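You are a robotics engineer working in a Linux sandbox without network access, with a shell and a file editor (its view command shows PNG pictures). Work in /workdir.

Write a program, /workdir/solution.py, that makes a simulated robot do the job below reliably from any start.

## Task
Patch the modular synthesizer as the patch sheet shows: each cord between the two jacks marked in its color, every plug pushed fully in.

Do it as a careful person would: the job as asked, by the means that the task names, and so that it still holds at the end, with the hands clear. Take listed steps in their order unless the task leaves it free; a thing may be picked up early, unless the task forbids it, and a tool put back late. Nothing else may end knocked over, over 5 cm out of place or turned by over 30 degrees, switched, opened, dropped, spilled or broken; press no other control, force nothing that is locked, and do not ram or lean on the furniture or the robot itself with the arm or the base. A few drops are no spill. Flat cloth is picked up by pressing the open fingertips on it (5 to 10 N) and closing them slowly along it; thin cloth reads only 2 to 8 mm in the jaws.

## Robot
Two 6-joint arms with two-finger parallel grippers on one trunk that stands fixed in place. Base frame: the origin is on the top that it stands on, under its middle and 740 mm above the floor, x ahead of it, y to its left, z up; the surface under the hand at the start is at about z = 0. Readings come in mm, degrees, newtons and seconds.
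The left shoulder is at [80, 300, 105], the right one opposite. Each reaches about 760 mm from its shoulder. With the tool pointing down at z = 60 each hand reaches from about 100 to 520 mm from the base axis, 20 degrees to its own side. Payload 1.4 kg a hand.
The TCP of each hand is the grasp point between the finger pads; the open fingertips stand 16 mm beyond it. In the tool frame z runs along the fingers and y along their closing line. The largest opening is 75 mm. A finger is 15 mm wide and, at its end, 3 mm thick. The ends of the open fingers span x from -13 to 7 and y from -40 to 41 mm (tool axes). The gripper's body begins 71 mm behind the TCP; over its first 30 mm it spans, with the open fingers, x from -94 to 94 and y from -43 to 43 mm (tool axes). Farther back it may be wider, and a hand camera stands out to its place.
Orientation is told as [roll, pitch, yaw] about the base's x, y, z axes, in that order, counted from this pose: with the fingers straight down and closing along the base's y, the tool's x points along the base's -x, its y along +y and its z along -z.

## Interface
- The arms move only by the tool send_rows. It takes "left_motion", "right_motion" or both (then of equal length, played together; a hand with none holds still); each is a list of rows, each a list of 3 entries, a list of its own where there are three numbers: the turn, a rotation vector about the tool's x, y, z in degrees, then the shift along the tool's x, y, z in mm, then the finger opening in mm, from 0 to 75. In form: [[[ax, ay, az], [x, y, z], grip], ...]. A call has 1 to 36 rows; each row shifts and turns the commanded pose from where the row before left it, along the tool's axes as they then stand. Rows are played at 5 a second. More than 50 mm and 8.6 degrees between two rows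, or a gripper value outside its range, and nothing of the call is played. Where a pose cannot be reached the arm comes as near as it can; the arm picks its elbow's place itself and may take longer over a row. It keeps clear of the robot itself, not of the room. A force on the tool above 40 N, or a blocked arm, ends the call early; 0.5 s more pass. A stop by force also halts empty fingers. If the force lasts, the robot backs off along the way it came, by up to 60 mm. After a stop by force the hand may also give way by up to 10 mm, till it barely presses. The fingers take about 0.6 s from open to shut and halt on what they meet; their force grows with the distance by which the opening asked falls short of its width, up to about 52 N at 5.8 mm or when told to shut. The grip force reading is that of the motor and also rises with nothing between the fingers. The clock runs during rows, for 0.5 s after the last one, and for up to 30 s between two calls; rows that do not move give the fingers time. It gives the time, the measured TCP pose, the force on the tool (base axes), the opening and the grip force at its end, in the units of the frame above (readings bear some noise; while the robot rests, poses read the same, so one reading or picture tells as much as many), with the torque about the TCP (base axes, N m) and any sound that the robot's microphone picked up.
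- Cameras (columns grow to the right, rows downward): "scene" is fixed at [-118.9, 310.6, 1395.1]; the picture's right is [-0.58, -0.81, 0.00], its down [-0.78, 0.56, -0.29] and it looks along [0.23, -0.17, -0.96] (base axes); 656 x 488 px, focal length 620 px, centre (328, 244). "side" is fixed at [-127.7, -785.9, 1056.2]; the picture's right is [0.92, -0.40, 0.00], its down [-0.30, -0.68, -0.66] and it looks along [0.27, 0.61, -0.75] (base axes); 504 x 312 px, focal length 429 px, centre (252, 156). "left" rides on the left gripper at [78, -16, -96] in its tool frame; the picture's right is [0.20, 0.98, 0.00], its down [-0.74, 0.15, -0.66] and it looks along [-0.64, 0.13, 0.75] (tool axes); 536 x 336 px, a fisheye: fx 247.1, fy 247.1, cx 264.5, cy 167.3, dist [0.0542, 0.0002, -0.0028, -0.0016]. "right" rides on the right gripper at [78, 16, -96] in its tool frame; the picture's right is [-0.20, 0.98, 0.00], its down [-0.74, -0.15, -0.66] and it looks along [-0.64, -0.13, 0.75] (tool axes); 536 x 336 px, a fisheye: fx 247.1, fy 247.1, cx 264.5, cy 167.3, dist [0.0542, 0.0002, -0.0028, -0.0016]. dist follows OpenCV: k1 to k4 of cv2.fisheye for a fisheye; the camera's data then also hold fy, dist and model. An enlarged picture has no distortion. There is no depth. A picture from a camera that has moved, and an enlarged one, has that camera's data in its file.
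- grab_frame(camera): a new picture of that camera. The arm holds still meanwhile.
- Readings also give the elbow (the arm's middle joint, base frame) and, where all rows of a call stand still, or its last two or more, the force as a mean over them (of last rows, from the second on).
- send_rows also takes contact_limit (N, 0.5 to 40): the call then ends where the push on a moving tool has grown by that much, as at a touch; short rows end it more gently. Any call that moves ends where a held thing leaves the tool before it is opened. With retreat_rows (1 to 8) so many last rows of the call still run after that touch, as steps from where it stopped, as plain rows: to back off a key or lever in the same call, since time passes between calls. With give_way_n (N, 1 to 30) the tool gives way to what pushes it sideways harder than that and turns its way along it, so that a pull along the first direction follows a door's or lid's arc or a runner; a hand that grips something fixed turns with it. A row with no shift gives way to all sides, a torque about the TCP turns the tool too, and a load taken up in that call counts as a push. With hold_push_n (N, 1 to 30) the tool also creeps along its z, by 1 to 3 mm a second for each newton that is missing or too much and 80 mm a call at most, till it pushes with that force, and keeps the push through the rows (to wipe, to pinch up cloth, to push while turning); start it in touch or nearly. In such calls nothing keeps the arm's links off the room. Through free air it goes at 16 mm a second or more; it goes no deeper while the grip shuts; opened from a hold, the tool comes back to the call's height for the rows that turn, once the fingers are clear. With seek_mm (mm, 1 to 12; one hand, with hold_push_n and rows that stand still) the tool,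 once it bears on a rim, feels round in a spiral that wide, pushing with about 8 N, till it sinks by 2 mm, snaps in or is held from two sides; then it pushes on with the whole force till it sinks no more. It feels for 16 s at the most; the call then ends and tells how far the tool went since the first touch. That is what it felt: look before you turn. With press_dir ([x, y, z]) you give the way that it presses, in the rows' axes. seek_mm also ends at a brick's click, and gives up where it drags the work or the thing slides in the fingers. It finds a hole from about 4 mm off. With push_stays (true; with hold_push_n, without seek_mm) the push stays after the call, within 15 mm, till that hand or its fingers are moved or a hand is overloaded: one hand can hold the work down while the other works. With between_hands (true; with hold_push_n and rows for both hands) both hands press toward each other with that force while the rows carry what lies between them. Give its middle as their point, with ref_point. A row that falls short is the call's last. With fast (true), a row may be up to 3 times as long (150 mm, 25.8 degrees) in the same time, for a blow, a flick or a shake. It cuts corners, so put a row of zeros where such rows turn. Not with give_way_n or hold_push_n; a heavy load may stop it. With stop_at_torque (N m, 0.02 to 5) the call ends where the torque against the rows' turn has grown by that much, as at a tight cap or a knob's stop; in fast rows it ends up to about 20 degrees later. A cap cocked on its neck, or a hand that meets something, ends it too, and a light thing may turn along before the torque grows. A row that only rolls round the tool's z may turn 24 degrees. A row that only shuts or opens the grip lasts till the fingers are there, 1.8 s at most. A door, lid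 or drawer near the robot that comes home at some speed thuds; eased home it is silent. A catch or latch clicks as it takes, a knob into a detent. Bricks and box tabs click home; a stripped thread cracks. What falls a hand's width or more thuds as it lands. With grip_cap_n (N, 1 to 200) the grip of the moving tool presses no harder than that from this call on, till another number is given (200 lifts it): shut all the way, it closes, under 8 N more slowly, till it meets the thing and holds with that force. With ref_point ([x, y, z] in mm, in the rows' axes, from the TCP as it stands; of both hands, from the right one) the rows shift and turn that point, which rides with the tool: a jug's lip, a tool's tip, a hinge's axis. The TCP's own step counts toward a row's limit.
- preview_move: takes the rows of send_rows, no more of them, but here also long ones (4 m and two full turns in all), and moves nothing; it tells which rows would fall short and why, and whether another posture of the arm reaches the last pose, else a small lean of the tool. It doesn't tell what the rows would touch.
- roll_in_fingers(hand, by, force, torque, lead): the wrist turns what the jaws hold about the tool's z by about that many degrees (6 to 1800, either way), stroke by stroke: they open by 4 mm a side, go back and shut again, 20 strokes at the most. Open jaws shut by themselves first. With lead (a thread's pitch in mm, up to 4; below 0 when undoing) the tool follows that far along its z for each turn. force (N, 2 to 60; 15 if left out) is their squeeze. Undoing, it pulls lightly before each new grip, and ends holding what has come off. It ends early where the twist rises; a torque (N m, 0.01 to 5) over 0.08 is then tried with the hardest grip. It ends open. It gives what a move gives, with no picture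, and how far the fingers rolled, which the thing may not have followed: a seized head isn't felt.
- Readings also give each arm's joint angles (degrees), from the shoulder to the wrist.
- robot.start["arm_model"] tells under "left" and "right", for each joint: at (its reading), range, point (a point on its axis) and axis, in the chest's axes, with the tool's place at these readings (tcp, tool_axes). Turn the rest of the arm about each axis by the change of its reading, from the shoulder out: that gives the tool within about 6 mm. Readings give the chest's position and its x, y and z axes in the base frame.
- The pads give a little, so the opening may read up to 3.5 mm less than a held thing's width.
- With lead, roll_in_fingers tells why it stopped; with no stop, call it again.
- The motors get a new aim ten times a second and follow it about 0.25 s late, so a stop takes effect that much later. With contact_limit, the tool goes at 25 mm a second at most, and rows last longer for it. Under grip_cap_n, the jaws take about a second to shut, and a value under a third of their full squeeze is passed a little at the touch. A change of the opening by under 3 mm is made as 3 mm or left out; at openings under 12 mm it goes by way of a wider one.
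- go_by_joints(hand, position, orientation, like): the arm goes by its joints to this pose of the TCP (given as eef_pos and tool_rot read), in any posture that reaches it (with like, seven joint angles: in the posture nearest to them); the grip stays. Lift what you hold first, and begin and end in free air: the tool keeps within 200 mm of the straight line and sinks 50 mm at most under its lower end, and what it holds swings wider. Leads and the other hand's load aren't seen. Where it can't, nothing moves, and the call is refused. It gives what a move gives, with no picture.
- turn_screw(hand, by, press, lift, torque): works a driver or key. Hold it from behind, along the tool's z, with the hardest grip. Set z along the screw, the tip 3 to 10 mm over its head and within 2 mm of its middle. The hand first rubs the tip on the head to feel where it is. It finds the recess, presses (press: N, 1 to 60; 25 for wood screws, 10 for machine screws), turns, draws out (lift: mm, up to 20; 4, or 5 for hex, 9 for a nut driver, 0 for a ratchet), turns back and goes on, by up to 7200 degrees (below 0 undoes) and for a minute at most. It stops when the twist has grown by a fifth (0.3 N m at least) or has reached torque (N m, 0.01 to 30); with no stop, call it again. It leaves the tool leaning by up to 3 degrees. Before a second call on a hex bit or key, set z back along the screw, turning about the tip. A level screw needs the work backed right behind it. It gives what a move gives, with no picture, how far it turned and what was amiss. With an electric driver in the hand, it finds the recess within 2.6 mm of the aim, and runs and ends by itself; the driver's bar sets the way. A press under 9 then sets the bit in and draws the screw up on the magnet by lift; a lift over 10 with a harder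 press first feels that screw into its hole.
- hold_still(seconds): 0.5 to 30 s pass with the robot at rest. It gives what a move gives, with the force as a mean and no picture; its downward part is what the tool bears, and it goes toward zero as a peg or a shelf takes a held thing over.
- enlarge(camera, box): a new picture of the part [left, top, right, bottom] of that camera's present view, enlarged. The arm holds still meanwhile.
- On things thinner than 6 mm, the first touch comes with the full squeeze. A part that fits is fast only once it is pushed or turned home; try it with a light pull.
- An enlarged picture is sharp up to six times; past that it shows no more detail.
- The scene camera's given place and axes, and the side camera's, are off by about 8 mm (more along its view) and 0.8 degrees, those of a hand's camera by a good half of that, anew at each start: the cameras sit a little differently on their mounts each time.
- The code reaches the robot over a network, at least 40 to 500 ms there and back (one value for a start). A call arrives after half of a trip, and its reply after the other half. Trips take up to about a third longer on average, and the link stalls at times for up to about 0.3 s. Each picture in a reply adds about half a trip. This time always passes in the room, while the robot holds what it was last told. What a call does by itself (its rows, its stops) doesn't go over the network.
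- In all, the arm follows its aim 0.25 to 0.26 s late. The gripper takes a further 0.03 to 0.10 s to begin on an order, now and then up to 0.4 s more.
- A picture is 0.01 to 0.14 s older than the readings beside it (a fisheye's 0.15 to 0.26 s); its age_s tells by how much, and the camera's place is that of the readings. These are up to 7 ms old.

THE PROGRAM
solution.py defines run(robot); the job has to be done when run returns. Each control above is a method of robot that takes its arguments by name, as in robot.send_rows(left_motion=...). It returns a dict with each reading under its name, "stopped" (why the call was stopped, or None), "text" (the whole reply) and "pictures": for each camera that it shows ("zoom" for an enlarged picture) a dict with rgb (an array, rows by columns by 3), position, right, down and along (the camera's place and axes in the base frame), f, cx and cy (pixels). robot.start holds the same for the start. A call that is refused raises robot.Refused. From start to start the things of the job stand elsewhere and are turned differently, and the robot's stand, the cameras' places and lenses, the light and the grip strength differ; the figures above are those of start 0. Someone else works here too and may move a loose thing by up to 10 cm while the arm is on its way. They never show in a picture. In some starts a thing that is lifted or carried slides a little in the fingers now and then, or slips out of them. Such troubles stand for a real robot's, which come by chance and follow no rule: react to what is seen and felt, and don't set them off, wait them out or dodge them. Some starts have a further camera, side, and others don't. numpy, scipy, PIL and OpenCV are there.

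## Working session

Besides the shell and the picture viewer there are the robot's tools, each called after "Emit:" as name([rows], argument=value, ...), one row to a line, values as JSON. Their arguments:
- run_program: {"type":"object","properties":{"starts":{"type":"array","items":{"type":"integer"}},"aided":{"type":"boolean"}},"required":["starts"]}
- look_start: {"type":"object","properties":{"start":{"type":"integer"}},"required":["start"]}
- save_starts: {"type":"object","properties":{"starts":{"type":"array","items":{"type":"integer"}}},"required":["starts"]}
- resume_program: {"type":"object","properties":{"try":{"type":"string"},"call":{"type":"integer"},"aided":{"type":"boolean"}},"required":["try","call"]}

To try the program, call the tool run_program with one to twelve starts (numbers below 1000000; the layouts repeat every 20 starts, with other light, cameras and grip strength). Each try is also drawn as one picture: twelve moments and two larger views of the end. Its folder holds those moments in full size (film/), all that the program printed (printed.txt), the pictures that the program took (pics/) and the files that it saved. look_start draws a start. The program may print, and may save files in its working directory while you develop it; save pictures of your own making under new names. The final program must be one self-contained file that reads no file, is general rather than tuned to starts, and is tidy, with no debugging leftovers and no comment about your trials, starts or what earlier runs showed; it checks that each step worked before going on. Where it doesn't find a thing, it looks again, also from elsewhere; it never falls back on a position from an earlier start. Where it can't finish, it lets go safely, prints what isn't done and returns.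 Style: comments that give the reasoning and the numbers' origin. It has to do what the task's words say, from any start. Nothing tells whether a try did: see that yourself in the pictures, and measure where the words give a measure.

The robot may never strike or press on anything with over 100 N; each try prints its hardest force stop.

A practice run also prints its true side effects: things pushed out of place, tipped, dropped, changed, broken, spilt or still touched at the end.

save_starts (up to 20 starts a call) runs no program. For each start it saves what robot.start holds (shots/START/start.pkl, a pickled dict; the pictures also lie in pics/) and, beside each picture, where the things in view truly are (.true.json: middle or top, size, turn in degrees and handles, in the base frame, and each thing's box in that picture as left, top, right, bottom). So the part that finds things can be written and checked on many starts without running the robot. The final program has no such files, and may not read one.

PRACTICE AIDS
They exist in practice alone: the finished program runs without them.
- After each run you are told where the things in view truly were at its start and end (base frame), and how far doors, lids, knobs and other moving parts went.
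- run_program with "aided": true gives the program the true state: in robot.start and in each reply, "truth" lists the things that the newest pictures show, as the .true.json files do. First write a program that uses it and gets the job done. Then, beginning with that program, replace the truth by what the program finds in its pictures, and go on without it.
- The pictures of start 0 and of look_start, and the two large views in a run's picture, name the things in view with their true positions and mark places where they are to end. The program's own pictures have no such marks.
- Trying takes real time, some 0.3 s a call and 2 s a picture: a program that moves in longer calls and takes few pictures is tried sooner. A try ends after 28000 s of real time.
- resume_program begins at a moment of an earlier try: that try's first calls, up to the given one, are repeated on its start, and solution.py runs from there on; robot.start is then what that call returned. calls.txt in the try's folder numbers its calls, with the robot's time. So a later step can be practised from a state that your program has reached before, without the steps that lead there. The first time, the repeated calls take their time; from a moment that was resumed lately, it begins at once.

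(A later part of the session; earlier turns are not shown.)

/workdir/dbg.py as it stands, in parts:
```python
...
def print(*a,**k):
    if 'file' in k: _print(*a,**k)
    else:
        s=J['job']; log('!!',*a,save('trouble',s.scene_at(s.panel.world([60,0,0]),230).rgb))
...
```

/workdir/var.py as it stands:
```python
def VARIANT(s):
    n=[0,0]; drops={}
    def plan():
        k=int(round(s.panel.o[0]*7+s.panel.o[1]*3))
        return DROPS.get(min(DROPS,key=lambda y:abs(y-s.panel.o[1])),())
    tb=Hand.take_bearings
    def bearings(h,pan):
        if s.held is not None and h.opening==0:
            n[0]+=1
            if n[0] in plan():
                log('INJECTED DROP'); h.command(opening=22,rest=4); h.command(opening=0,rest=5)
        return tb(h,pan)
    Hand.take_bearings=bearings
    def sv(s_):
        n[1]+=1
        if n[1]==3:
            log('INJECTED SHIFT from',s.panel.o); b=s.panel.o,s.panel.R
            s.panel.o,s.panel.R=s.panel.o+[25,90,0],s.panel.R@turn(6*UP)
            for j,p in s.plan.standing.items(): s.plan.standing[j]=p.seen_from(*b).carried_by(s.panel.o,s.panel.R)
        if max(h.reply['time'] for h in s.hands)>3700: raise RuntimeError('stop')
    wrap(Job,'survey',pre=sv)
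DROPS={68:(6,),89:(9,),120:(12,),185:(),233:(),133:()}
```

View /workdir/v/a.png

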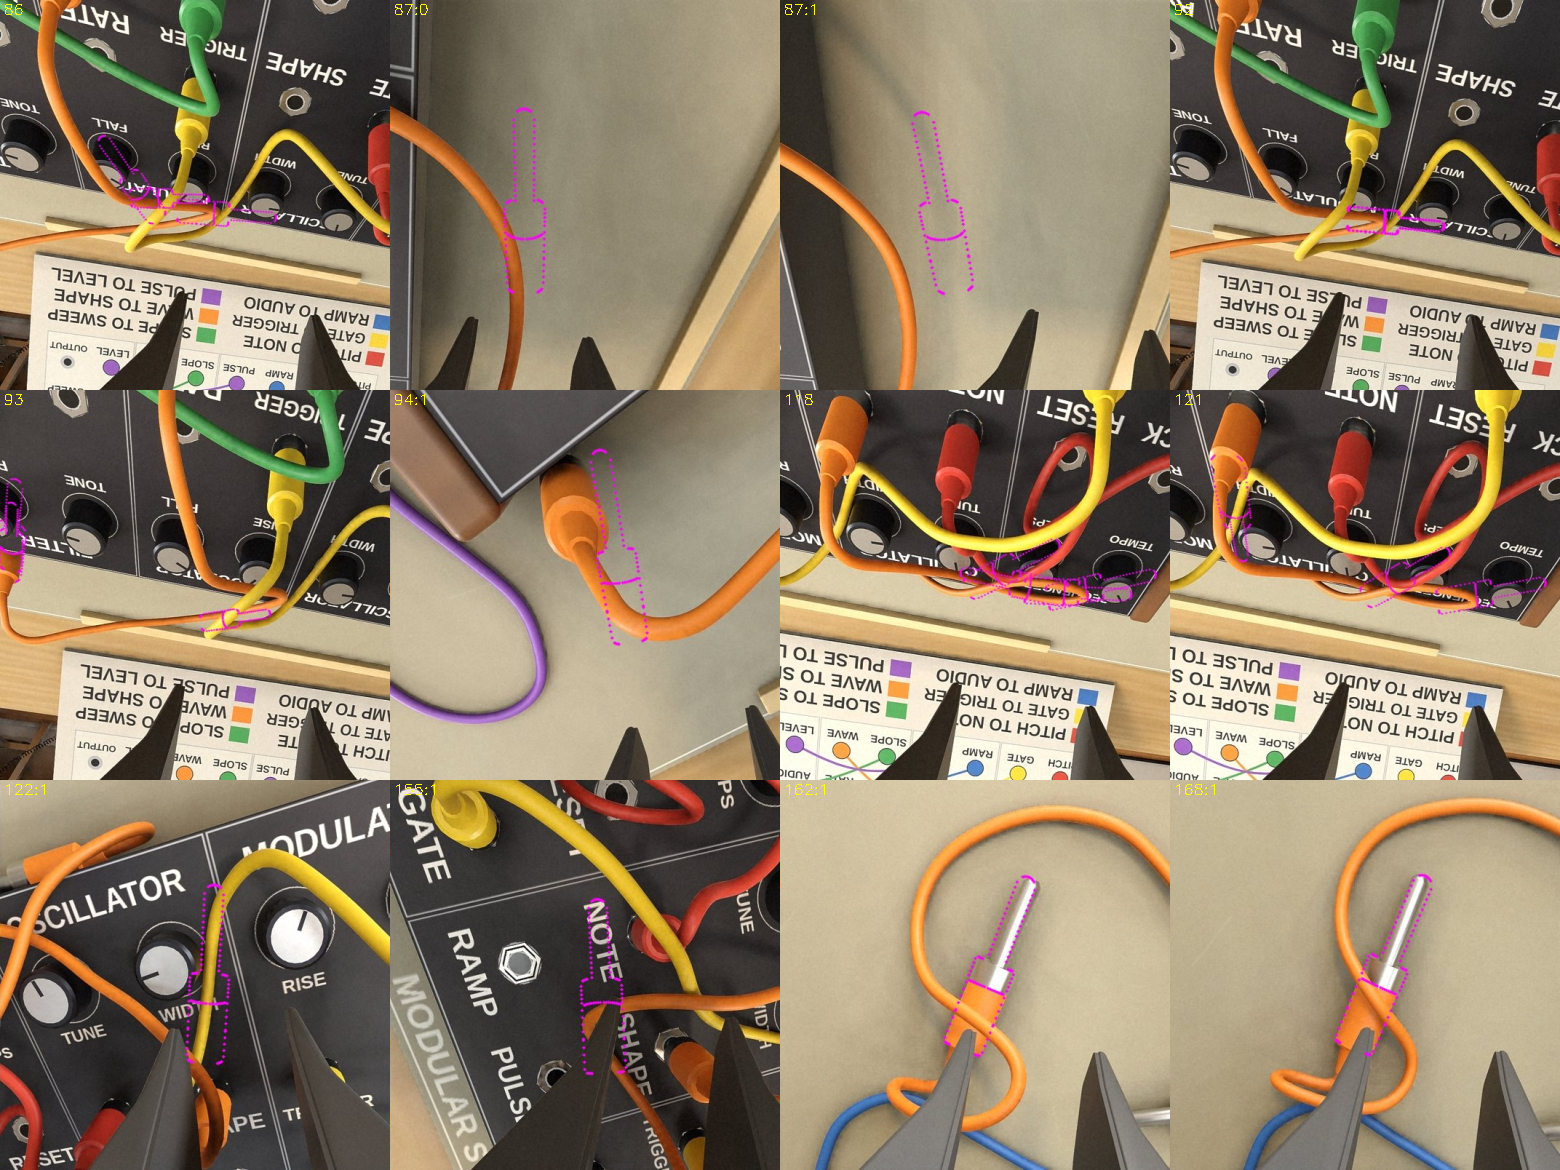

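```bash
cd /workdir; python3 - <<'E'
from sw2 import rows
for r in sorted(rows,key=lambda r:r[3][2]):
    if r[3][2]<6 and '315' not in r[0]: print(r[0][-8:],r[1],r[2],r[3][:3],'->',r[4] and r[4][:3],' '.join('%.1f>%d'%s for s in r[5]))
E
cat lib.py; sed -n 1,200p m/b_panel.py
```

```text
_start22 3004 l [-1.0, 9.0, -21.0] -> [-5.0, 14.0, 67.0] 1.5>49 2.1>45 2.7>39 3.0>35 3.4>25 2.9>15 2.3>8 2.4>2 2.5>-2
start311 2137 l [2.0, 10.0, -21.0] -> [3.0, 18.0, 52.0] 1.5>23 1.4>15 1.2>8 1.2>2 1.5>0 2.2>-1
start406 446 l [0.0, 16.0, -21.0] -> [-4.0, 20.0, 58.0] 1.5>46 2.2>42 2.8>38 3.4>33 3.8>20 3.1>8 2.4>2 2.6>1 3.3>1 3.9>-1
start500 3332 r [-2.0, 11.0, -21.0] -> None 1.5>46 2.1>43 2.8>39 3.3>36 4.0>33 4.7>23
start311 2006 l [-1.0, 12.0, -16.0] -> [-5.0, 15.0, 57.0] 1.5>45 2.1>41 2.7>37 3.3>34 3.9>29 4.1>13 3.4>3 2.9>-3
start507 1133 l [-6.0, 10.0, -14.0] -> None 1.5>43 2.2>41 2.9>40 3.6>37 4.3>29 4.1>18 3.5>15
_start66 940 l [0.0, 11.0, -11.0] -> [-4.0, 17.0, 64.0] 1.5>43 1.7>38 2.1>33 2.5>26 2.5>17 2.1>10 2.1>5 2.4>-3
start303 1022 l [-5.0, 13.0, -11.0] -> [-8.0, 12.0, 73.0] 1.5>40 2.2>37 2.9>33 3.4>28 3.8>10 3.1>-2
start317 1066 l [-2.0, 10.0, -11.0] -> [-5.0, 14.0, 67.0] 1.5>43 2.0>38 2.5>28 1.9>17 1.2>12 1.5>6 1.7>1 2.1>-2
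start500 1780 r [-5.0, 13.0, -11.0] -> None 1.5>39 2.0>33 2.2>27 2.3>20 2.4>12 2.2>8 2.8>4 3.3>-2
start515 1890 l [-3.0, 10.0, -11.0] -> [-7.0, 15.0, 67.0] 1.5>40 1.8>34 1.9>28 2.0>20 1.8>11 1.5>3 1.3>-3
start308 3709 l [-2.0, 11.0, -10.0] -> [-3.0, 11.0, 60.0] 1.5>44 2.2>41 2.9>38 3.6>34 4.1>28 4.3>19 4.0>11 3.8>6 4.2>-1
start311 2220 l [10.0, 17.0, -9.0] -> [3.0, 15.0, 55.0] 1.5>38 0.8>26 0.1>18 0.1>10 0.3>3 0.3>-3
start303 1455 r [-5.0, 12.0, -7.0] -> [-8.0, 18.0, 64.0] 1.5>37 2.0>33 2.5>26 2.5>19 2.4>14 2.8>8 2.9>1 3.0>-4
_start66 302 r [-2.0, 8.0, -6.0] -> [-10.0, 19.0, 56.0] 1.5>44 2.2>42 2.9>39 3.6>37 4.3>34 5.0>28 5.1>12 4.4>-3
start308 2833 l [-4.0, 12.0, -5.0] -> [-7.0, 13.0, 65.0] 1.5>40 2.2>37 2.9>25 2.2>13 1.5>5 1.3>3 2.0>1 2.6>-1
start516 1897 l [-3.0, 10.0, -4.0] -> [-6.0, 12.0, 67.0] 1.5>38 1.7>31 1.9>26 2.2>21 2.5>14 2.4>6 2.3>-2
start303 2164 l [-3.0, 11.0, -3.0] -> [-7.0, 15.0, 66.0] 1.5>38 1.9>32 2.0>25 2.0>19 2.2>12 2.2>7 2.5>0 2.6>-4
start510 1063 l [-5.0, 11.0, -3.0] -> [-10.0, 15.0, 59.0] 1.5>38 2.2>35 2.9>30 3.2>25 3.7>19 3.8>14 4.1>10 4.6>3 4.7>-2
_start22 3116 l [-3.0, 9.0, -2.0] -> [-5.0, 12.0, 67.0] 1.5>39 2.0>33 2.2>28 2.5>22 2.6>14 2.5>8 2.7>-1
start311 3279 l [-4.0, 11.0, -2.0] -> [-8.0, 16.0, 64.0] 1.5>39 2.2>38 2.9>37 3.6>32 4.1>24 3.8>12 3.1>2 2.6>-2
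_start66 1268 r [-3.0, 11.0, -1.0] -> [-5.0, 11.0, 51.0] 1.5>38 2.1>29 1.7>19 1.3>15 1.7>10 2.1>5 2.5>-3
start311 3753 l [-6.0, 5.0, -1.0] -> [-8.0, 11.0, 66.0] 1.5>41 2.2>39 2.9>37 3.6>31 3.8>24 3.8>16 3.6>6 3.0>-4
start502 701 l [-5.0, 13.0, -1.0] -> [-12.0, 19.0, 64.0] 1.5>35 2.2>31 2.7>19 2.0>12 2.1>8 2.4>2 2.7>-3
start311 671 l [-1.0, 11.0, 0.0] -> [-7.0, 18.0, 64.0] 1.5>37 1.8>31 2.0>24 2.1>15 1.8>9 1.8>3 2.1>-3
start510 309 r [-3.0, 10.0, 0.0] -> [-7.0, 13.0, 67.0] 1.5>36 1.9>29 1.9>21 1.7>14 1.7>9 2.1>3 2.2>-4
start409 801 l [-4.0, 13.0, 1.0] -> [-9.0, 19.0, 62.0] 1.5>33 1.8>29 2.3>21 2.2>13 2.0>8 2.4>3 2.8>-3
start515 922 l [-6.0, 12.0, 1.0] -> [-11.0, 14.0, 52.0] 1.5>32 1.9>25 1.9>18 1.8>9 1.5>5 2.1>0
start516 859 l [-7.0, 13.0, 1.0] -> [-12.0, 16.0, 62.0] 1.5>34 2.2>31 2.9>25 3.1>19 3.3>11 3.1>5 3.3>-2
_start22 361 r [-8.0, 5.0, 2.0] -> [-2.0, 8.0, 26.0] 1.5>34 1.8>19 1.1>17 1.8>6 1.1>3 1.8>-13
start317 841 l [-3.0, 12.0, 2.0] -> [-5.0, 13.0, 64.0] 1.5>34 1.9>28 2.1>20 1.8>12 1.6>7 2.1>3 2.5>-3
start500 1860 r [-7.0, 10.0, 2.0] -> None 1.5>32 1.8>25 1.8>18 1.8>12 2.1>10 2.8>9
start510 2601 l [-2.0, 12.0, 2.0] -> [-8.0, 17.0, 55.0] 1.5>37 2.1>33 2.7>28 3.1>23 3.4>15 3.2>8 3.3>3 3.5>-2
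start308 339 r [-4.0, 11.0, 3.0] -> [-9.0, 16.0, 65.0] 1.5>35 2.2>31 2.6>21 2.1>13 1.9>6 2.0>0 2.2>-3
start311 3723 l [-13.0, 7.0, 4.0] -> [-6.0, 5.0, -1.0] 1.5>24 1.1>21 1.7>19 2.4>18 3.1>17 3.8>15 4.5>14 5.2>13 5.5>13 5.5>12 5.5>12 5.5>12 5.5>12 5.5>12 5.5>12 5.5>12
start515 2146 l [-6.0, 11.0, 4.0] -> [-11.0, 18.0, 64.0] 1.5>33 2.1>29 2.7>23 2.9>17 3.0>9 2.8>2 2.7>-4
start308 845 l [-2.0, 13.0, 5.0] -> [-7.0, 19.0, 58.0] 1.5>32 1.7>24 1.5>17 1.5>12 1.9>5 1.9>-1 2.1>-1
start502 1549 l [-8.0, 11.0, 5.0] -> [-12.0, 15.0, 59.0] 1.5>27 1.6>20 1.6>12 1.4>7 1.7>0
import glob,pickle,json,sys,time
for f in sorted(glob.glob('/workdir/m/*.py')): exec(compile(open(f).read(),f,'exec'))
np.set_printoptions(precision=1,suppress=True,linewidth=160)
def revive(o):
    if isinstance(o,dict) and 'cls' in o:
        x=object.__new__(globals()[o['cls']]); x.__dict__.update(o)
        if o['cls']=='View':
            x.maps={}
            if x.rgb.ndim<3: x.rgb=cv2.imdecode(x.rgb,1)[...,::-1].copy()
        return x
    if isinstance(o,dict): return {k:revive(v) for k,v in o.items()}
    if isinstance(o,(list,tuple)): return [revive(i) for i in o]
    return o
def load(f): return revive(pickle.load(open(f,'rb')))
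def start(n): return pickle.load(open(f'/workdir/shots/{n}/start.pkl','rb'))
def sheetof(ims,cols,w,out='/workdir/v/a.png'):
    ims=[cv2.resize(i,(w,int(i.shape[0]*w/i.shape[1])),interpolation=cv2.INTER_AREA) for i in ims]; h=max(i.shape[0] for i in ims)
    ims=[np.pad(i if i.ndim==3 else np.dstack([i]*3),((0,h-i.shape[0]),(0,0),(0,0))) for i in ims]; ims+=[ims[0]*0]*(-len(ims)%cols)
    cv2.imwrite(out,np.vstack([np.hstack(ims[k:k+cols]) for k in range(0,len(ims),cols)])[...,::-1].astype(np.uint8))
def dots(im,uv,c=(255,0,255),r=1):
    for u in np.reshape(uv,(-1,2)): cv2.circle(im,tuple(int(round(x*16)) for x in u),int(r*16),c,-1,cv2.LINE_AA,4)
    return im
def pic(f):
    j=json.load(open(f.replace('.png','.json'))); j['rgb']=cv2.imread(f)[...,::-1].copy(); return j
def run_tiles(run):
    "panel and the surveys' tiles of a run"
    fs=sorted(glob.glob('/workdir/runs/%s/pics/*.png'%run),key=lambda f:int(f.split('/')[-1].split('_')[0]))
    sc=View(pic([f for f in fs if 'scene' in f][1])); z=[]
    for f in fs:
        if 'zoom' in f and json.load(open(f.replace('.png','.json')))['position'][2]>900: z.append(f)
    pan=Panel([View(pic(f)) for f in z[:2]],*rough_panel(sc))
    z=z[3:]; return pan,[[f for f in z[k:k+4]] for k in range(0,len(z)-3,4)]
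# ------------------------------------------------------------------------------ the synthesizer
# Measured in pictures. The panel's frame has its origin on the panel in the middle of the front
# row of jacks, x toward the back and y to the left.

MAT_TOP, PANEL_TOP = 9.0, 61.0
JACKS = np.array([[46.0 * row, 154.0 - 44 * column, 0.5] for row in (0, 1) for column in range(8)])
KNOBS = np.array([[102.0, 154.0 - 44 * column, 0] for column in range(8)])
KNOB_RADIUS, KNOB_HEIGHT = 11.0, 17.0
FRONT_WALL, BACK_WALL, HALF_WIDTH = -31.0, 139.0, 191.0  # the width with the wooden cheeks
MAT_FRONT, MAT_BACK, MAT_HALF_WIDTH = -75.0, 260.0, 455.0


def jack_name(jack):
    return f"{('front', 'back')[jack // 8]} jack {jack % 8 + 1}"


def rough_panel(view):
    """Origin and yaw of the dark panel amid its light mat, to a centimetre or two."""
    per_mm, best = 0.25, (-np.inf, None, None)
    shape = grid(FRONT_WALL - 36, BACK_WALL + 28, -220, 220, 0, per_mm)
    inside = to_box(shape, [FRONT_WALL - 6, -184, -1], [BACK_WALL, 184, 1]) < 0
    weights = (~inside / (~inside).sum() - inside / inside.sum()).astype(np.float32)
    ground = np.log(cv2.medianBlur(view.rgb.max(2), 11) + 10.0).astype(np.float32)  # without print
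    for yaw in range(-40, 41, 4):
        points = grid(40, 720, -700, 700, PANEL_TOP, per_mm) @ turn(yaw * UP).T
        image = np.where(view.sees(points), view.sample(ground, points), np.median(ground))
        _, top, _, (column, row) = cv2.minMaxLoc(cv2.matchTemplate(image, weights, cv2.TM_CCORR))
        if top > best[0]:
            best = top, points[row, column] - turn(yaw * UP) @ shape[0, 0], yaw
    return best[1:]


def nut_map(view, points, per_mm):
    """How much each of these points looks like the middle of a jack's bright nut."""
    n = int(9 * per_mm)
    r = np.hypot(*np.mgrid[-n:n + 1, -n:n + 1]) / per_mm
    ring = cv2.GaussianBlur(((r > 3.5) & (r < 6.6)).astype(np.float32), (0, 0), 0.8)
    image = cv2.copyMakeBorder(view.sample(view.whiteness, points), n, n, n, n,
                               cv2.BORDER_REPLICATE)
    return cv2.matchTemplate(image, ring, cv2.TM_CCOEFF_NORMED) * view.sees(points, 15)


class Panel:
    """Where the panel is, how it looks, and from that where any camera is that sees it."""

    PER_MM = 3.0
    # Patches with print in them: both halves of each jack's label, and each knob's label.
    MARKS = np.array([[x, y + side, 0] for x in (-15.5, 30.5) for y in JACKS[:8, 1]
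                      for side in (-8, 8)] + [[83, y, 0] for y in JACKS[:8, 1]])

    def __init__(self, views, origin, yaw):
        """From enlarged views of the fixed camera and a rough pose."""
        self.o, self.R = origin, turn(yaw * UP)
        nuts = self._nuts(views)

        def misfit(x):
            jacks = JACKS @ turn(x[8] * UP).T + [x[6], x[7], 0]
            errors = [views[k].moved(x).pixel(self.world(jacks[j])) - uv for k, j, uv in nuts]
            # The camera's own errors are about 8 mm and 0.8 degrees, mostly along its view.
            return np.r_[np.ravel(errors) / 0.3, x[:6] / [5, 5, 10, 0.5, 0.5, 0.5]]

        fit = least_squares(misfit, np.zeros(9), loss='soft_l1')
        if len({j for _, j, _ in nuts}) < 13 or np.median(np.abs(fit.fun)) > 3:
            raise Trouble('the jacks were not found')
        self.o, self.R = self.world([fit.x[6], fit.x[7], 0]), self.R @ turn(fit.x[8] * UP)
        self.camera_error = fit.x[:6]
        points = self.world(grid(-40, 145, -185, 185, 0, self.PER_MM))
        views = [view.moved(self.camera_error) for view in views]
        weights = [cv2.distanceTransform(view.sees(points, 2).astype(np.uint8), cv2.DIST_L2, 3)
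                   .clip(1e-6, 60) for view in views]
        self.texture = np.average([view.sample(view.whiteness, points) for view in views],
                                  0, weights).astype(np.float32)

    def _nuts(self, views):
        """(view, jack, pixel) for each nut seen, numbered by the grid that fits most of them."""
        points = grid(-70, 120, -230, 230, JACKS[0, 2], 2)
        seen = []
        for k, view in enumerate(views):
            score = nut_map(view, self.world(points), 2)
            peaks = (score == cv2.dilate(score, np.ones((31, 31)))) & (score > 0.5)
            for row, column in np.argwhere(peaks[1:-1, 1:-1]) + 1:
                seen.append((k, points[0, 0] - np.r_[fine_peak(score, row, column)[::-1], 0] / 2))
        if len(seen) < 13:
            raise Trouble('the jacks were not found')
        places = np.array([place for _, place in seen])
        grids = (place + (JACKS - jack) @ turn(yaw * UP).T for place in places for jack in JACKS
                 if norm(place - jack) < 65 for yaw in np.arange(-6, 7, 1.5))
        best = min(grids, key=lambda g: norm(places[:, None] - g).min(0).clip(0, 6).sum())
        return [(k, norm(best - place).argmin(), views[k].pixel(self.world(place)))
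                for k, place in seen if norm(best - place).min() < 6]

    def world(self, points):
        return np.asarray(points, float) @ self.R.T + self.o

    def local(self, points):
        return (np.asarray(points, float) - self.o) @ self.R

    def beside(self, points):
        """How far points lie outside the case's outline as seen from above."""
        return to_box(self.local(points)[..., :2], [FRONT_WALL, -HALF_WIDTH],
                      [BACK_WALL, HALF_WIDTH])

    def cheeks(self, points):
        """The distance of points from the wooden cheeks."""
        on = self.local(points)
        on[..., 1] = np.abs(on[..., 1])
        return to_box(on, [FRONT_WALL - 2, HALF_WIDTH - 14, -PANEL_TOP],
                      [BACK_WALL + 2, HALF_WIDTH, 4])

    def distance(self, points):
        """Of points from the case, its cheeks and its knobs."""
        on = self.local(points)
        case = to_box(on, [FRONT_WALL, -HALF_WIDTH, -PANEL_TOP], [BACK_WALL, HALF_WIDTH, 1])
        knobs = np.maximum(norm(on[..., None, :2] - KNOBS[:, :2]).min(-1) - KNOB_RADIUS,
                           on[..., 2] - KNOB_HEIGHT)
        return np.min([case, self.cheeks(points), knobs], 0)

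    def _drawn(self, view):
        """The panel as this camera should see it."""
        width, height = view.size
        pixels = np.stack(np.meshgrid(np.arange(2 * width), np.arange(2 * height)), -1) / 2 - 0.25
        on = self.local(view.at_height(pixels, self.o[2])).astype(np.float32)
        image = cv2.remap(self.texture, (185 - on[..., 1]) * self.PER_MM,
                          (145 - on[..., 0]) * self.PER_MM, cv2.INTER_LINEAR)
        image = cv2.resize(image, (int(width), int(height)), interpolation=cv2.INTER_AREA)
        return cv2.GaussianBlur(image, (0, 0), 0.6)

    def _matches(self, view, reach):
        """Marks and the pixels at which they are seen, sought within reach pixels."""
        drawn, image = self._drawn(view), view.whiteness
        if reach > 8:
            drawn, image = (cv2.GaussianBlur(i, (0, 0), 1.0) for i in (drawn, image))
        half = (8, 16) if reach > 20 else (6, 11)
        corners = np.array([[a * half[0], b * half[1], 0] for a in (-1, 1) for b in (-1, 1)])
        points, pixels = [], []
        for mark in self.MARKS:
            uv = view.pixel(self.world(mark + corners))
            if not view.sees(self.world(mark + corners), 1).all() or \
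                    cv2.contourArea(cv2.convexHull(uv.astype(np.float32))) < 90:
                continue
            (u0, v0), (u1, v1) = uv.min(0).astype(int), uv.max(0).astype(int) + 2
            left, top = max(u0 - reach, 0), max(v0 - reach, 0)
            score = cv2.matchTemplate(image[top:v1 + reach, left:u1 + reach],
                                      drawn[v0:v1, u0:u1], cv2.TM_CCOEFF_NORMED)
            _, best, _, (column, row) = cv2.minMaxLoc(score)
            if best > 0.6 and 0 < row < len(score) - 1 and 0 < column < len(score[0]) - 1:
                points.append(self.world(mark))
                pixels.append(view.pixel(points[-1]) + fine_peak(score, row, column)
                              + [left - u0, top - v0])
        return np.array(points), np.array(pixels)

    def locate(self, view, coarse):
        """The view with its camera where it truly was, or None; its maps count the marks found."""
        change, rng = np.zeros(6), np.random.default_rng(0)
        for reach in (70, 14, 4, 3)[0 if coarse else 1:]:
            points, pixels = self._matches(view.moved(change), reach)
            if len(points) < 6:
                return None

            def errors(x):
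                return view.moved(x).pixel(points) - pixels

            if reach > 8:
                # A wide search also finds wrong labels: keep the largest set that agrees.
                now = errors(change)
                slope = np.stack([errors(change + d) - now for d in np.eye(6)], -1)
                agreeing = []
                for _ in range(200):
                    k = rng.choice(len(points), 3, replace=False)
                    A = np.vstack([slope[k].reshape(6, 6), np.diag([.1, .1, .1, .4, .4, .4])])
                    step = np.linalg.lstsq(A, np.r_[now[k].ravel(), np.zeros(6)], rcond=None)[0]
                    agreeing.append(norm(now - slope @ step) < 2 + reach / 20)
                keep = max(agreeing, key=np.sum)
                points, pixels = points[keep], pixels[keep]
            change = least_squares(lambda x: np.r_[errors(x).ravel(), x[:3] / 30, x[3:] / 8],
                                   change, loss='soft_l1', f_scale=0.4).x
        # Marks along a single line would leave the camera free to swing round it.
        good = self.local(points[norm(errors(change)) < 0.6])
        view.maps['marks'] = len(good)
        return view.moved(change) if len(good) >= 8 and good[:, :2].std(0).min() > 12 else None

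    def follow(self, view):
        """Take up the place where the fixed camera sees the panel; returns how many marks agree."""
        found = self.locate(view, False) or self.locate(view, True)
        if found is None:
            return 0
        seen = view.at_height(found.pixel(self.world(JACKS)), self.o[2] + JACKS[0, 2])
        if norm(seen - self.world(JACKS)).max() > 2:
            self.R = turn((azimuth_of(seen[0] - seen[7]) - 90) * UP)
            self.o = seen.mean(0) - self.R @ JACKS.mean(0)
        return found.maps['marks']
```

```bash
cd /workdir && echo 'def VARIANT(s): pass' > var.py && wc -l m/*.py dbg.py && cat m/e_arm.py
```

```text
   165 m/a_geom.py
   193 m/b_panel.py
   255 m/c_plug.py
    48 m/d_sheet.py
   288 m/e_arm.py
   298 m/f_plan.py
   860 m/g_job.py
   118 dbg.py
  2225 total
# ------------------------------------------------------------------------------------- the arms

JOINTS = [0, 1, 3, 4, 5, 6]  # the third of the seven readings is a dummy
# N m per radian, from the force readings against the lag behind the command.
STIFFNESS = np.array([80.0, 80, 80, 10, 10, 10])


class Chain:
    """An arm's joints as its readings have them."""

    SQUARE = np.array([0.0, 0, 90, 0, 90, 0])

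    def __init__(self, start, side):
        model, chest = start['arm_model'][side], np.array(start['chest position'])
        self.home, self.range = np.array(model['at'])[JOINTS], np.array(model['range'])[JOINTS]
        self.range[2, 0] = 28  # the elbow is straight at 14 degrees; nearer, it loses control
        self.points = np.array(model['point'])[JOINTS] + chest
        self.axes = unit(np.array(model['axis'])[JOINTS])
        self.tcp = np.array(model['tcp']) + chest
        self.tool = Rotation.from_matrix(np.array(model['tool_axes']).T).as_matrix()
        # The links, taken in the posture with the upper arm upright and all the rest level.
        tcp, self.level_tool, points, axes = self.forward(self.SQUARE)
        wrist = np.r_[points[4, :2], points[5, 2]]  # where the last two axes meet
        self.to_wrist = (wrist - tcp) @ self.level_tool
        self.links = np.diff(np.vstack([points[:4], wrist]), axis=0) @ [1, 0, 1j]
        self.senses = np.round(axes[range(6), [2, 1, 1, 1, 2, 0]])

    def forward(self, q):
        """The tool's place and axes, and each joint's place and axis."""
        R, t, points, axes = np.eye(3), np.zeros(3), [], []
        for axis, point, angle in zip(self.axes, self.points, q - self.home):
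            points.append(R @ point + t)
            axes.append(R @ axis)
            R = R @ turn(axis * angle)
            t = points[-1] - R @ point
        return R @ self.tcp + t, R @ self.tool, np.array(points), np.array(axes)

    def inverse(self, p, R):
        """Joint angles for a pose, with the elbow up; the joints' ranges are not heeded."""
        wrist = p + R @ self.to_wrist - self.points[0]
        swing = azimuth_of(wrist)
        pitch, side, roll = Rotation.from_matrix(
            turn(-swing * UP) @ R @ self.level_tool.T).as_euler('YZX', True)
        # In the arm's upright plane, points are complex numbers: ahead and up.
        foot, upper, fore, last = self.links
        span = norm(wrist[:2]) + 1j * wrist[2] - foot - last * np.exp(-1j * np.radians(pitch))
        cosine = (abs(span) ** 2 + abs(upper) ** 2 - abs(fore) ** 2) / (2 * abs(span * upper))
        elbow = abs(upper) * span / abs(span) * np.exp(1j * np.arccos(np.clip(cosine, -1, 1)))
        first, second = np.angle([upper / elbow, fore / (span - elbow)], deg=True)
        q = self.SQUARE + self.senses * [swing, first, second - first, wrapped(pitch - second),
                                         side, roll]
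        P, Q, points, axes = self.forward(q)  # one step more for the model's rounded figures
        J = np.vstack([np.cross(axes, P - points).T, 200 * axes.T])
        error = np.r_[p - P, 200 * cv2.Rodrigues(R @ Q.T)[0].ravel()]
        return q + np.degrees(np.linalg.solve(J.T @ J + np.eye(6), J.T @ error)).clip(-1, 1)

    def weight(self, q):
        """Roughly the torque (N m) with which each joint bears the links beyond it."""
        P, R, points, axes = self.forward(q)
        middles = np.array([points[1:3].mean(0), points[2:4].mean(0), points[4], points[5],
                            P - R @ [46, 0, 95]])
        kilos = np.triu(np.tile([1.3, 1.0, 0.5, 0.4, 0.7], (6, 1)), -1)
        levers = np.cross(axes[:, None], points[:, None] - middles)[..., 2]
        return 9.8e-3 * (kilos * levers).sum(1)


class Hand:
    """An arm that knows where its tool truly is, and moves it there in spite of friction.

    Its errors are a vector that is fitted to where the hand camera finds itself over the panel.
    """

    # Each joint's offset, sag (per N m) and backlash; the camera's shift and turn on its mount;
    # the base's shift and tilt in the world. Means and spreads are from fits to many views.
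    OFFSET, SAG, BACKLASH = slice(0, 6), slice(6, 12), slice(12, 18)
    MOUNT_SHIFT, MOUNT_TURN = slice(18, 21), slice(21, 24)
    BASE_SHIFT, BASE_TILT = slice(24, 27), slice(27, 29)
    MEAN = np.r_[np.zeros(6), 0, .06, .06, .3, .35, 0, -.15, -.07, -.03, -.03, -.07, -.04,
                 np.zeros(11)]
    SPREAD = np.r_[1, 1, 1, 2.5, 2, 3, .001, .04, .08, .15, .2, .001, [.04] * 6,
                   3, 3, 7, .4, .4, .4, 12, 12, 8, .25, .25]

    def __init__(self, robot, side):
        self.robot, self.side, self.chain = robot, side, Chain(robot.start, side)
        self.errors, self.heard = self.MEAN.copy(), ''
        self.sightings, self.trusted = [], 0  # of the panel, and how many are sure to be right
        self.q, self.way = self.chain.home, np.zeros(6)  # way: where each joint is in its backlash
        # How far the command has to lead each joint to move it, upward and downward.
        self.friction = np.outer([1, -1], [.35, .9, .8, .7, .65, .6])
        self._read(robot.start)
        self.lens = View(robot.start['pictures'][side])
        self.mount_p, self.mount_R = (self.lens.p - self.p) @ self.R, self.R.T @ self.lens.R
        self.opening = min(self.width, 75.0)
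        self.anchor()

    def _read(self, reply):
        def reading(name):
            return np.array(reply[f'{self.side}_{name}'], float)

        self.reply, self.width = reply, float(reading('gripper_width'))
        self.p, self.force = reading('eef_pos'), reading('contact_force')
        self.heard += ' '.join(re.findall('heard:(.*)', reply['text']))
        self.R = Rotation.from_euler('xyz', reading('tool_rot'), True).as_matrix() @ TOOL_DOWN
        q = self.chain.inverse(self.p, self.R)  # finer than the joint angles are told
        self.way = np.clip(self.way + (q - self.q) / 0.15, -1, 1)
        self.q = q

    def anchor(self):
        """Make the commanded pose, from which the rows count, a known one: the present."""
        self.aim_q, self.aim = self.q, (self.p, self.R)
        angles = Rotation.from_matrix(self.R @ TOOL_DOWN).as_euler('xyz', True)
        try:
            self._read(self.robot.go_by_joints(
                hand=self.side, position=self.p.tolist(), orientation=angles.tolist(),
                like=np.insert(self.q, 2, 0).tolist()))
        except self.robot.Refused:
            pass  # after a stop the command rests within millimetres of the tool anyway

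    # ---- where the tool and the camera truly are

    def _true(self, q, way, weight, errors):
        q = q + errors[self.OFFSET] + errors[self.SAG] * weight + errors[self.BACKLASH] * way
        p, R = self.chain.forward(q)[:2]
        tilt, foot = turn(np.r_[errors[self.BASE_TILT], 0]), self.chain.points[0]
        return tilt @ (p - foot) + foot + errors[self.BASE_SHIFT], tilt @ R

    def _eye(self, p, R, errors):
        return (p + R @ (self.mount_p + self.mount_R @ errors[self.MOUNT_SHIFT]),
                R @ self.mount_R @ turn(errors[self.MOUNT_TURN]))

    def pose(self, q=None):
        """The tool's true pose, now or at other joint readings."""
        q = self.q if q is None else q
        return self._true(q, self.way, self.chain.weight(q), self.errors)

    def _placed(self, picture):
        view = View(picture)
        p, R = self._eye(*self.pose(), self.errors)
        return view.placed(p, R @ (self.R @ self.mount_R).T @ view.R)

    def eye_at(self, p, R):
        """The hand camera as it will stand with the tool at this pose."""
        return self.lens.placed(*self._eye(p, R, self.errors))

    def look(self):
        return self._placed(self.robot.grab_frame(camera=self.side)['pictures'][self.side])

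    def look_at(self, point, radius):
        """An enlarged view of so many mm round a point."""
        box = self.eye_at(*self.pose()).box_round(point, radius, True)
        return self._placed(self.robot.enlarge(camera=self.side, box=box)['pictures']['zoom'])

    def take_bearings(self, panel):
        """Find the camera's place from the panel and learn from it; False if it wasn't seen."""
        view = self.look()
        found = len(self.sightings) >= 3 and panel.locate(view, False) or panel.locate(view, True)
        # Once the arm is known, a surprise of a centimetre means that labels were mistaken.
        if not found or len(self.sightings) >= 6 and norm(found.p - view.p) > 10:
            return False
        self.sightings.append((self.q, self.way, self.chain.weight(self.q), found.p, found.R))

        def misfit(z):
            errors, rows = self.MEAN + z * self.SPREAD, []
            for q, way, weight, p, R in self.sightings:
                P, Q = self._eye(*self._true(q, way, weight, errors), errors)
                rows.append(np.r_[(P - p) / 0.4, cv2.Rodrigues(Q @ R.T)[0].ravel() / 0.002])
            rows[-1] = 4 * rows[-1]  # the next move is made here, so this view has to fit best
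            return np.concatenate([z] + rows)

        z = least_squares(misfit, (self.errors - self.MEAN) / self.SPREAD, max_nfev=4).x
        self.errors = self.MEAN + z * self.SPREAD
        return True

    def joints_for(self, p, R, margin=2.0):
        """Joint readings that put the tool truly at this pose."""
        tilt, foot = turn(np.r_[self.errors[self.BASE_TILT], 0]), self.chain.points[0]
        q = self.chain.inverse((p - foot - self.errors[self.BASE_SHIFT]) @ tilt + foot, tilt.T @ R)
        q = q - self.errors[self.OFFSET]
        q = q - self.errors[self.SAG] * self.chain.weight(q)
        if self.room(q) < margin:
            raise Unreachable('out of reach')
        return q

    def room(self, q):
        """Degrees left to the nearest end of a joint's range."""
        return np.minimum(q - self.chain.range[:, 0], self.chain.range[:, 1] - q).min()

    def meets_itself(self, q):
        """Whether the robot would hold back from this joint command to keep clear of itself."""
        over = np.r_[q[0], 30, 80, 60, q[4:]]  # an open posture from which to come down
        rows, (p, R) = [], self.aim
        for stop in [*np.linspace(self.aim_q, over, 6)[1:], q]:
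            P, Q = self.chain.forward(stop)[:2]
            rows.append([turn_vector(R.T @ Q).tolist(), ((P - p) @ R).tolist(), 26])
            p, R = P, Q
        text = self.robot.preview_move(**{f'{self.side}_motion': rows})['text']
        return f'row {len(rows)}' in text

    # ---- moving

    def rows_to(self, path):
        """Rows through these joint commands, each within 40 mm and 8 degrees."""
        rows, (p, R) = [], self.aim
        for q in path:
            P, Q = self.chain.forward(np.clip(q, *(self.chain.range + [0.7, -0.7]).T))[:2]
            spin = turn_vector(R.T @ Q)
            n = int(max(norm(P - p) / 40, norm(spin) / 8)) + 1
            rows += [[(spin / n).tolist(), ((P - p) @ R @ turn(spin * k / n) / n).tolist(),
                      self.opening] for k in range(n)]
            p, R = P, Q
        return rows, (p, R)

    def command(self, path=(), opening=None, rest=2, **options):
        """Send joint commands as they are, then rest for some rows."""
        if opening is not None:
            self.opening = float(opening)
        rows, aim = self.rows_to(path)
        rows += [[[0, 0, 0], [0, 0, 0], self.opening]] * rest
        for k in range(0, len(rows), 36):
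            reply = self.robot.send_rows(**{f'{self.side}_motion': rows[k:k + 36]}, **options)
            self._read(reply)
            if reply['stopped'] or 'short' in reply['text']:
                self.anchor()
                raise Trouble(f"the {self.side} arm stopped ({reply['stopped'] or 'fell short'})")
        self.aim = aim
        if len(path):
            self.aim_q = path[-1]

    def has_heard(self, sound):
        """Whether this sound came since it was last asked for."""
        heard, self.heard = sound in self.heard, self.heard.replace(sound, '')
        return heard

    def follow(self, path, free=True, push=None, **options):
        """Go through joint readings, with the command ahead by each joint's friction.

        With push (a point of the tool and a force), it is also ahead by what that force takes.
        """
        backlash = self.errors[self.BACKLASH]
        commands, last = [], self.q + backlash * self.way
        for q in path:
            way = np.sign(q - last) * (np.abs(q - last) > 0.04)
            lead = np.select([way > 0, way < 0], self.friction,
                             np.clip(self.aim_q - self.q, *self.friction[::-1]))
            commands.append(q + lead - backlash * np.where(way == 0, self.way, way))
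            last = q
        if push:
            commands = [self.pushing(q, *push) for q in commands]
        self.command(commands, **options)
        if free:  # nothing was touched, so what is left of the lead is the friction here
            lag = np.clip(self.aim_q - self.q, -2.5, 2.5)
            self.friction = np.where([way > 0, way < 0], lag, self.friction)

    def swing(self, *stops, **options):
        """Go to joint readings one after another, all joints evenly."""
        path = [self.q]
        for q in stops:
            path += list(np.linspace(path[-1], q, int(np.abs(q - path[-1]).max() / 6) + 2)[1:])
        self.follow(path[1:], **options)

    def line_path(self, q, *poses, step=25):
        """Joint readings along straight lines from q through true poses."""
        path, (p, R) = [], self.pose(q)
        for P, Q in poses:
            spin = turn_vector(Q @ R.T)
            n = int(max(norm(P - p) / step, norm(spin) / 6)) + 1
            for t in np.arange(1, n + 1) / n:
                path.append(self.joints_for(p + t * (P - p), turn(t * spin) @ R, 1))
            p, R = P, Q
        return path

    def line(self, *poses, step=25, **options):
        self.follow(self.line_path(self.q, *poses, step=step), **options)

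    def settle(self, p, R, within=0.7):
        """Go to a pose in free air, and again while friction leaves the tool off it."""
        for _ in range(4):
            self.line((p, R))
            if norm((self.pose()[0] - p) * [1, 1, 0.4]) < within:
                return

    def pushing(self, q, point, force):
        """The command that makes the tool, held at q, push with this force at a point of it."""
        p, R, points, axes = self.chain.forward(q)
        torque = np.cross(axes, p + R @ point - points) @ force / 1000
        return q + np.degrees(torque / STIFFNESS)
```

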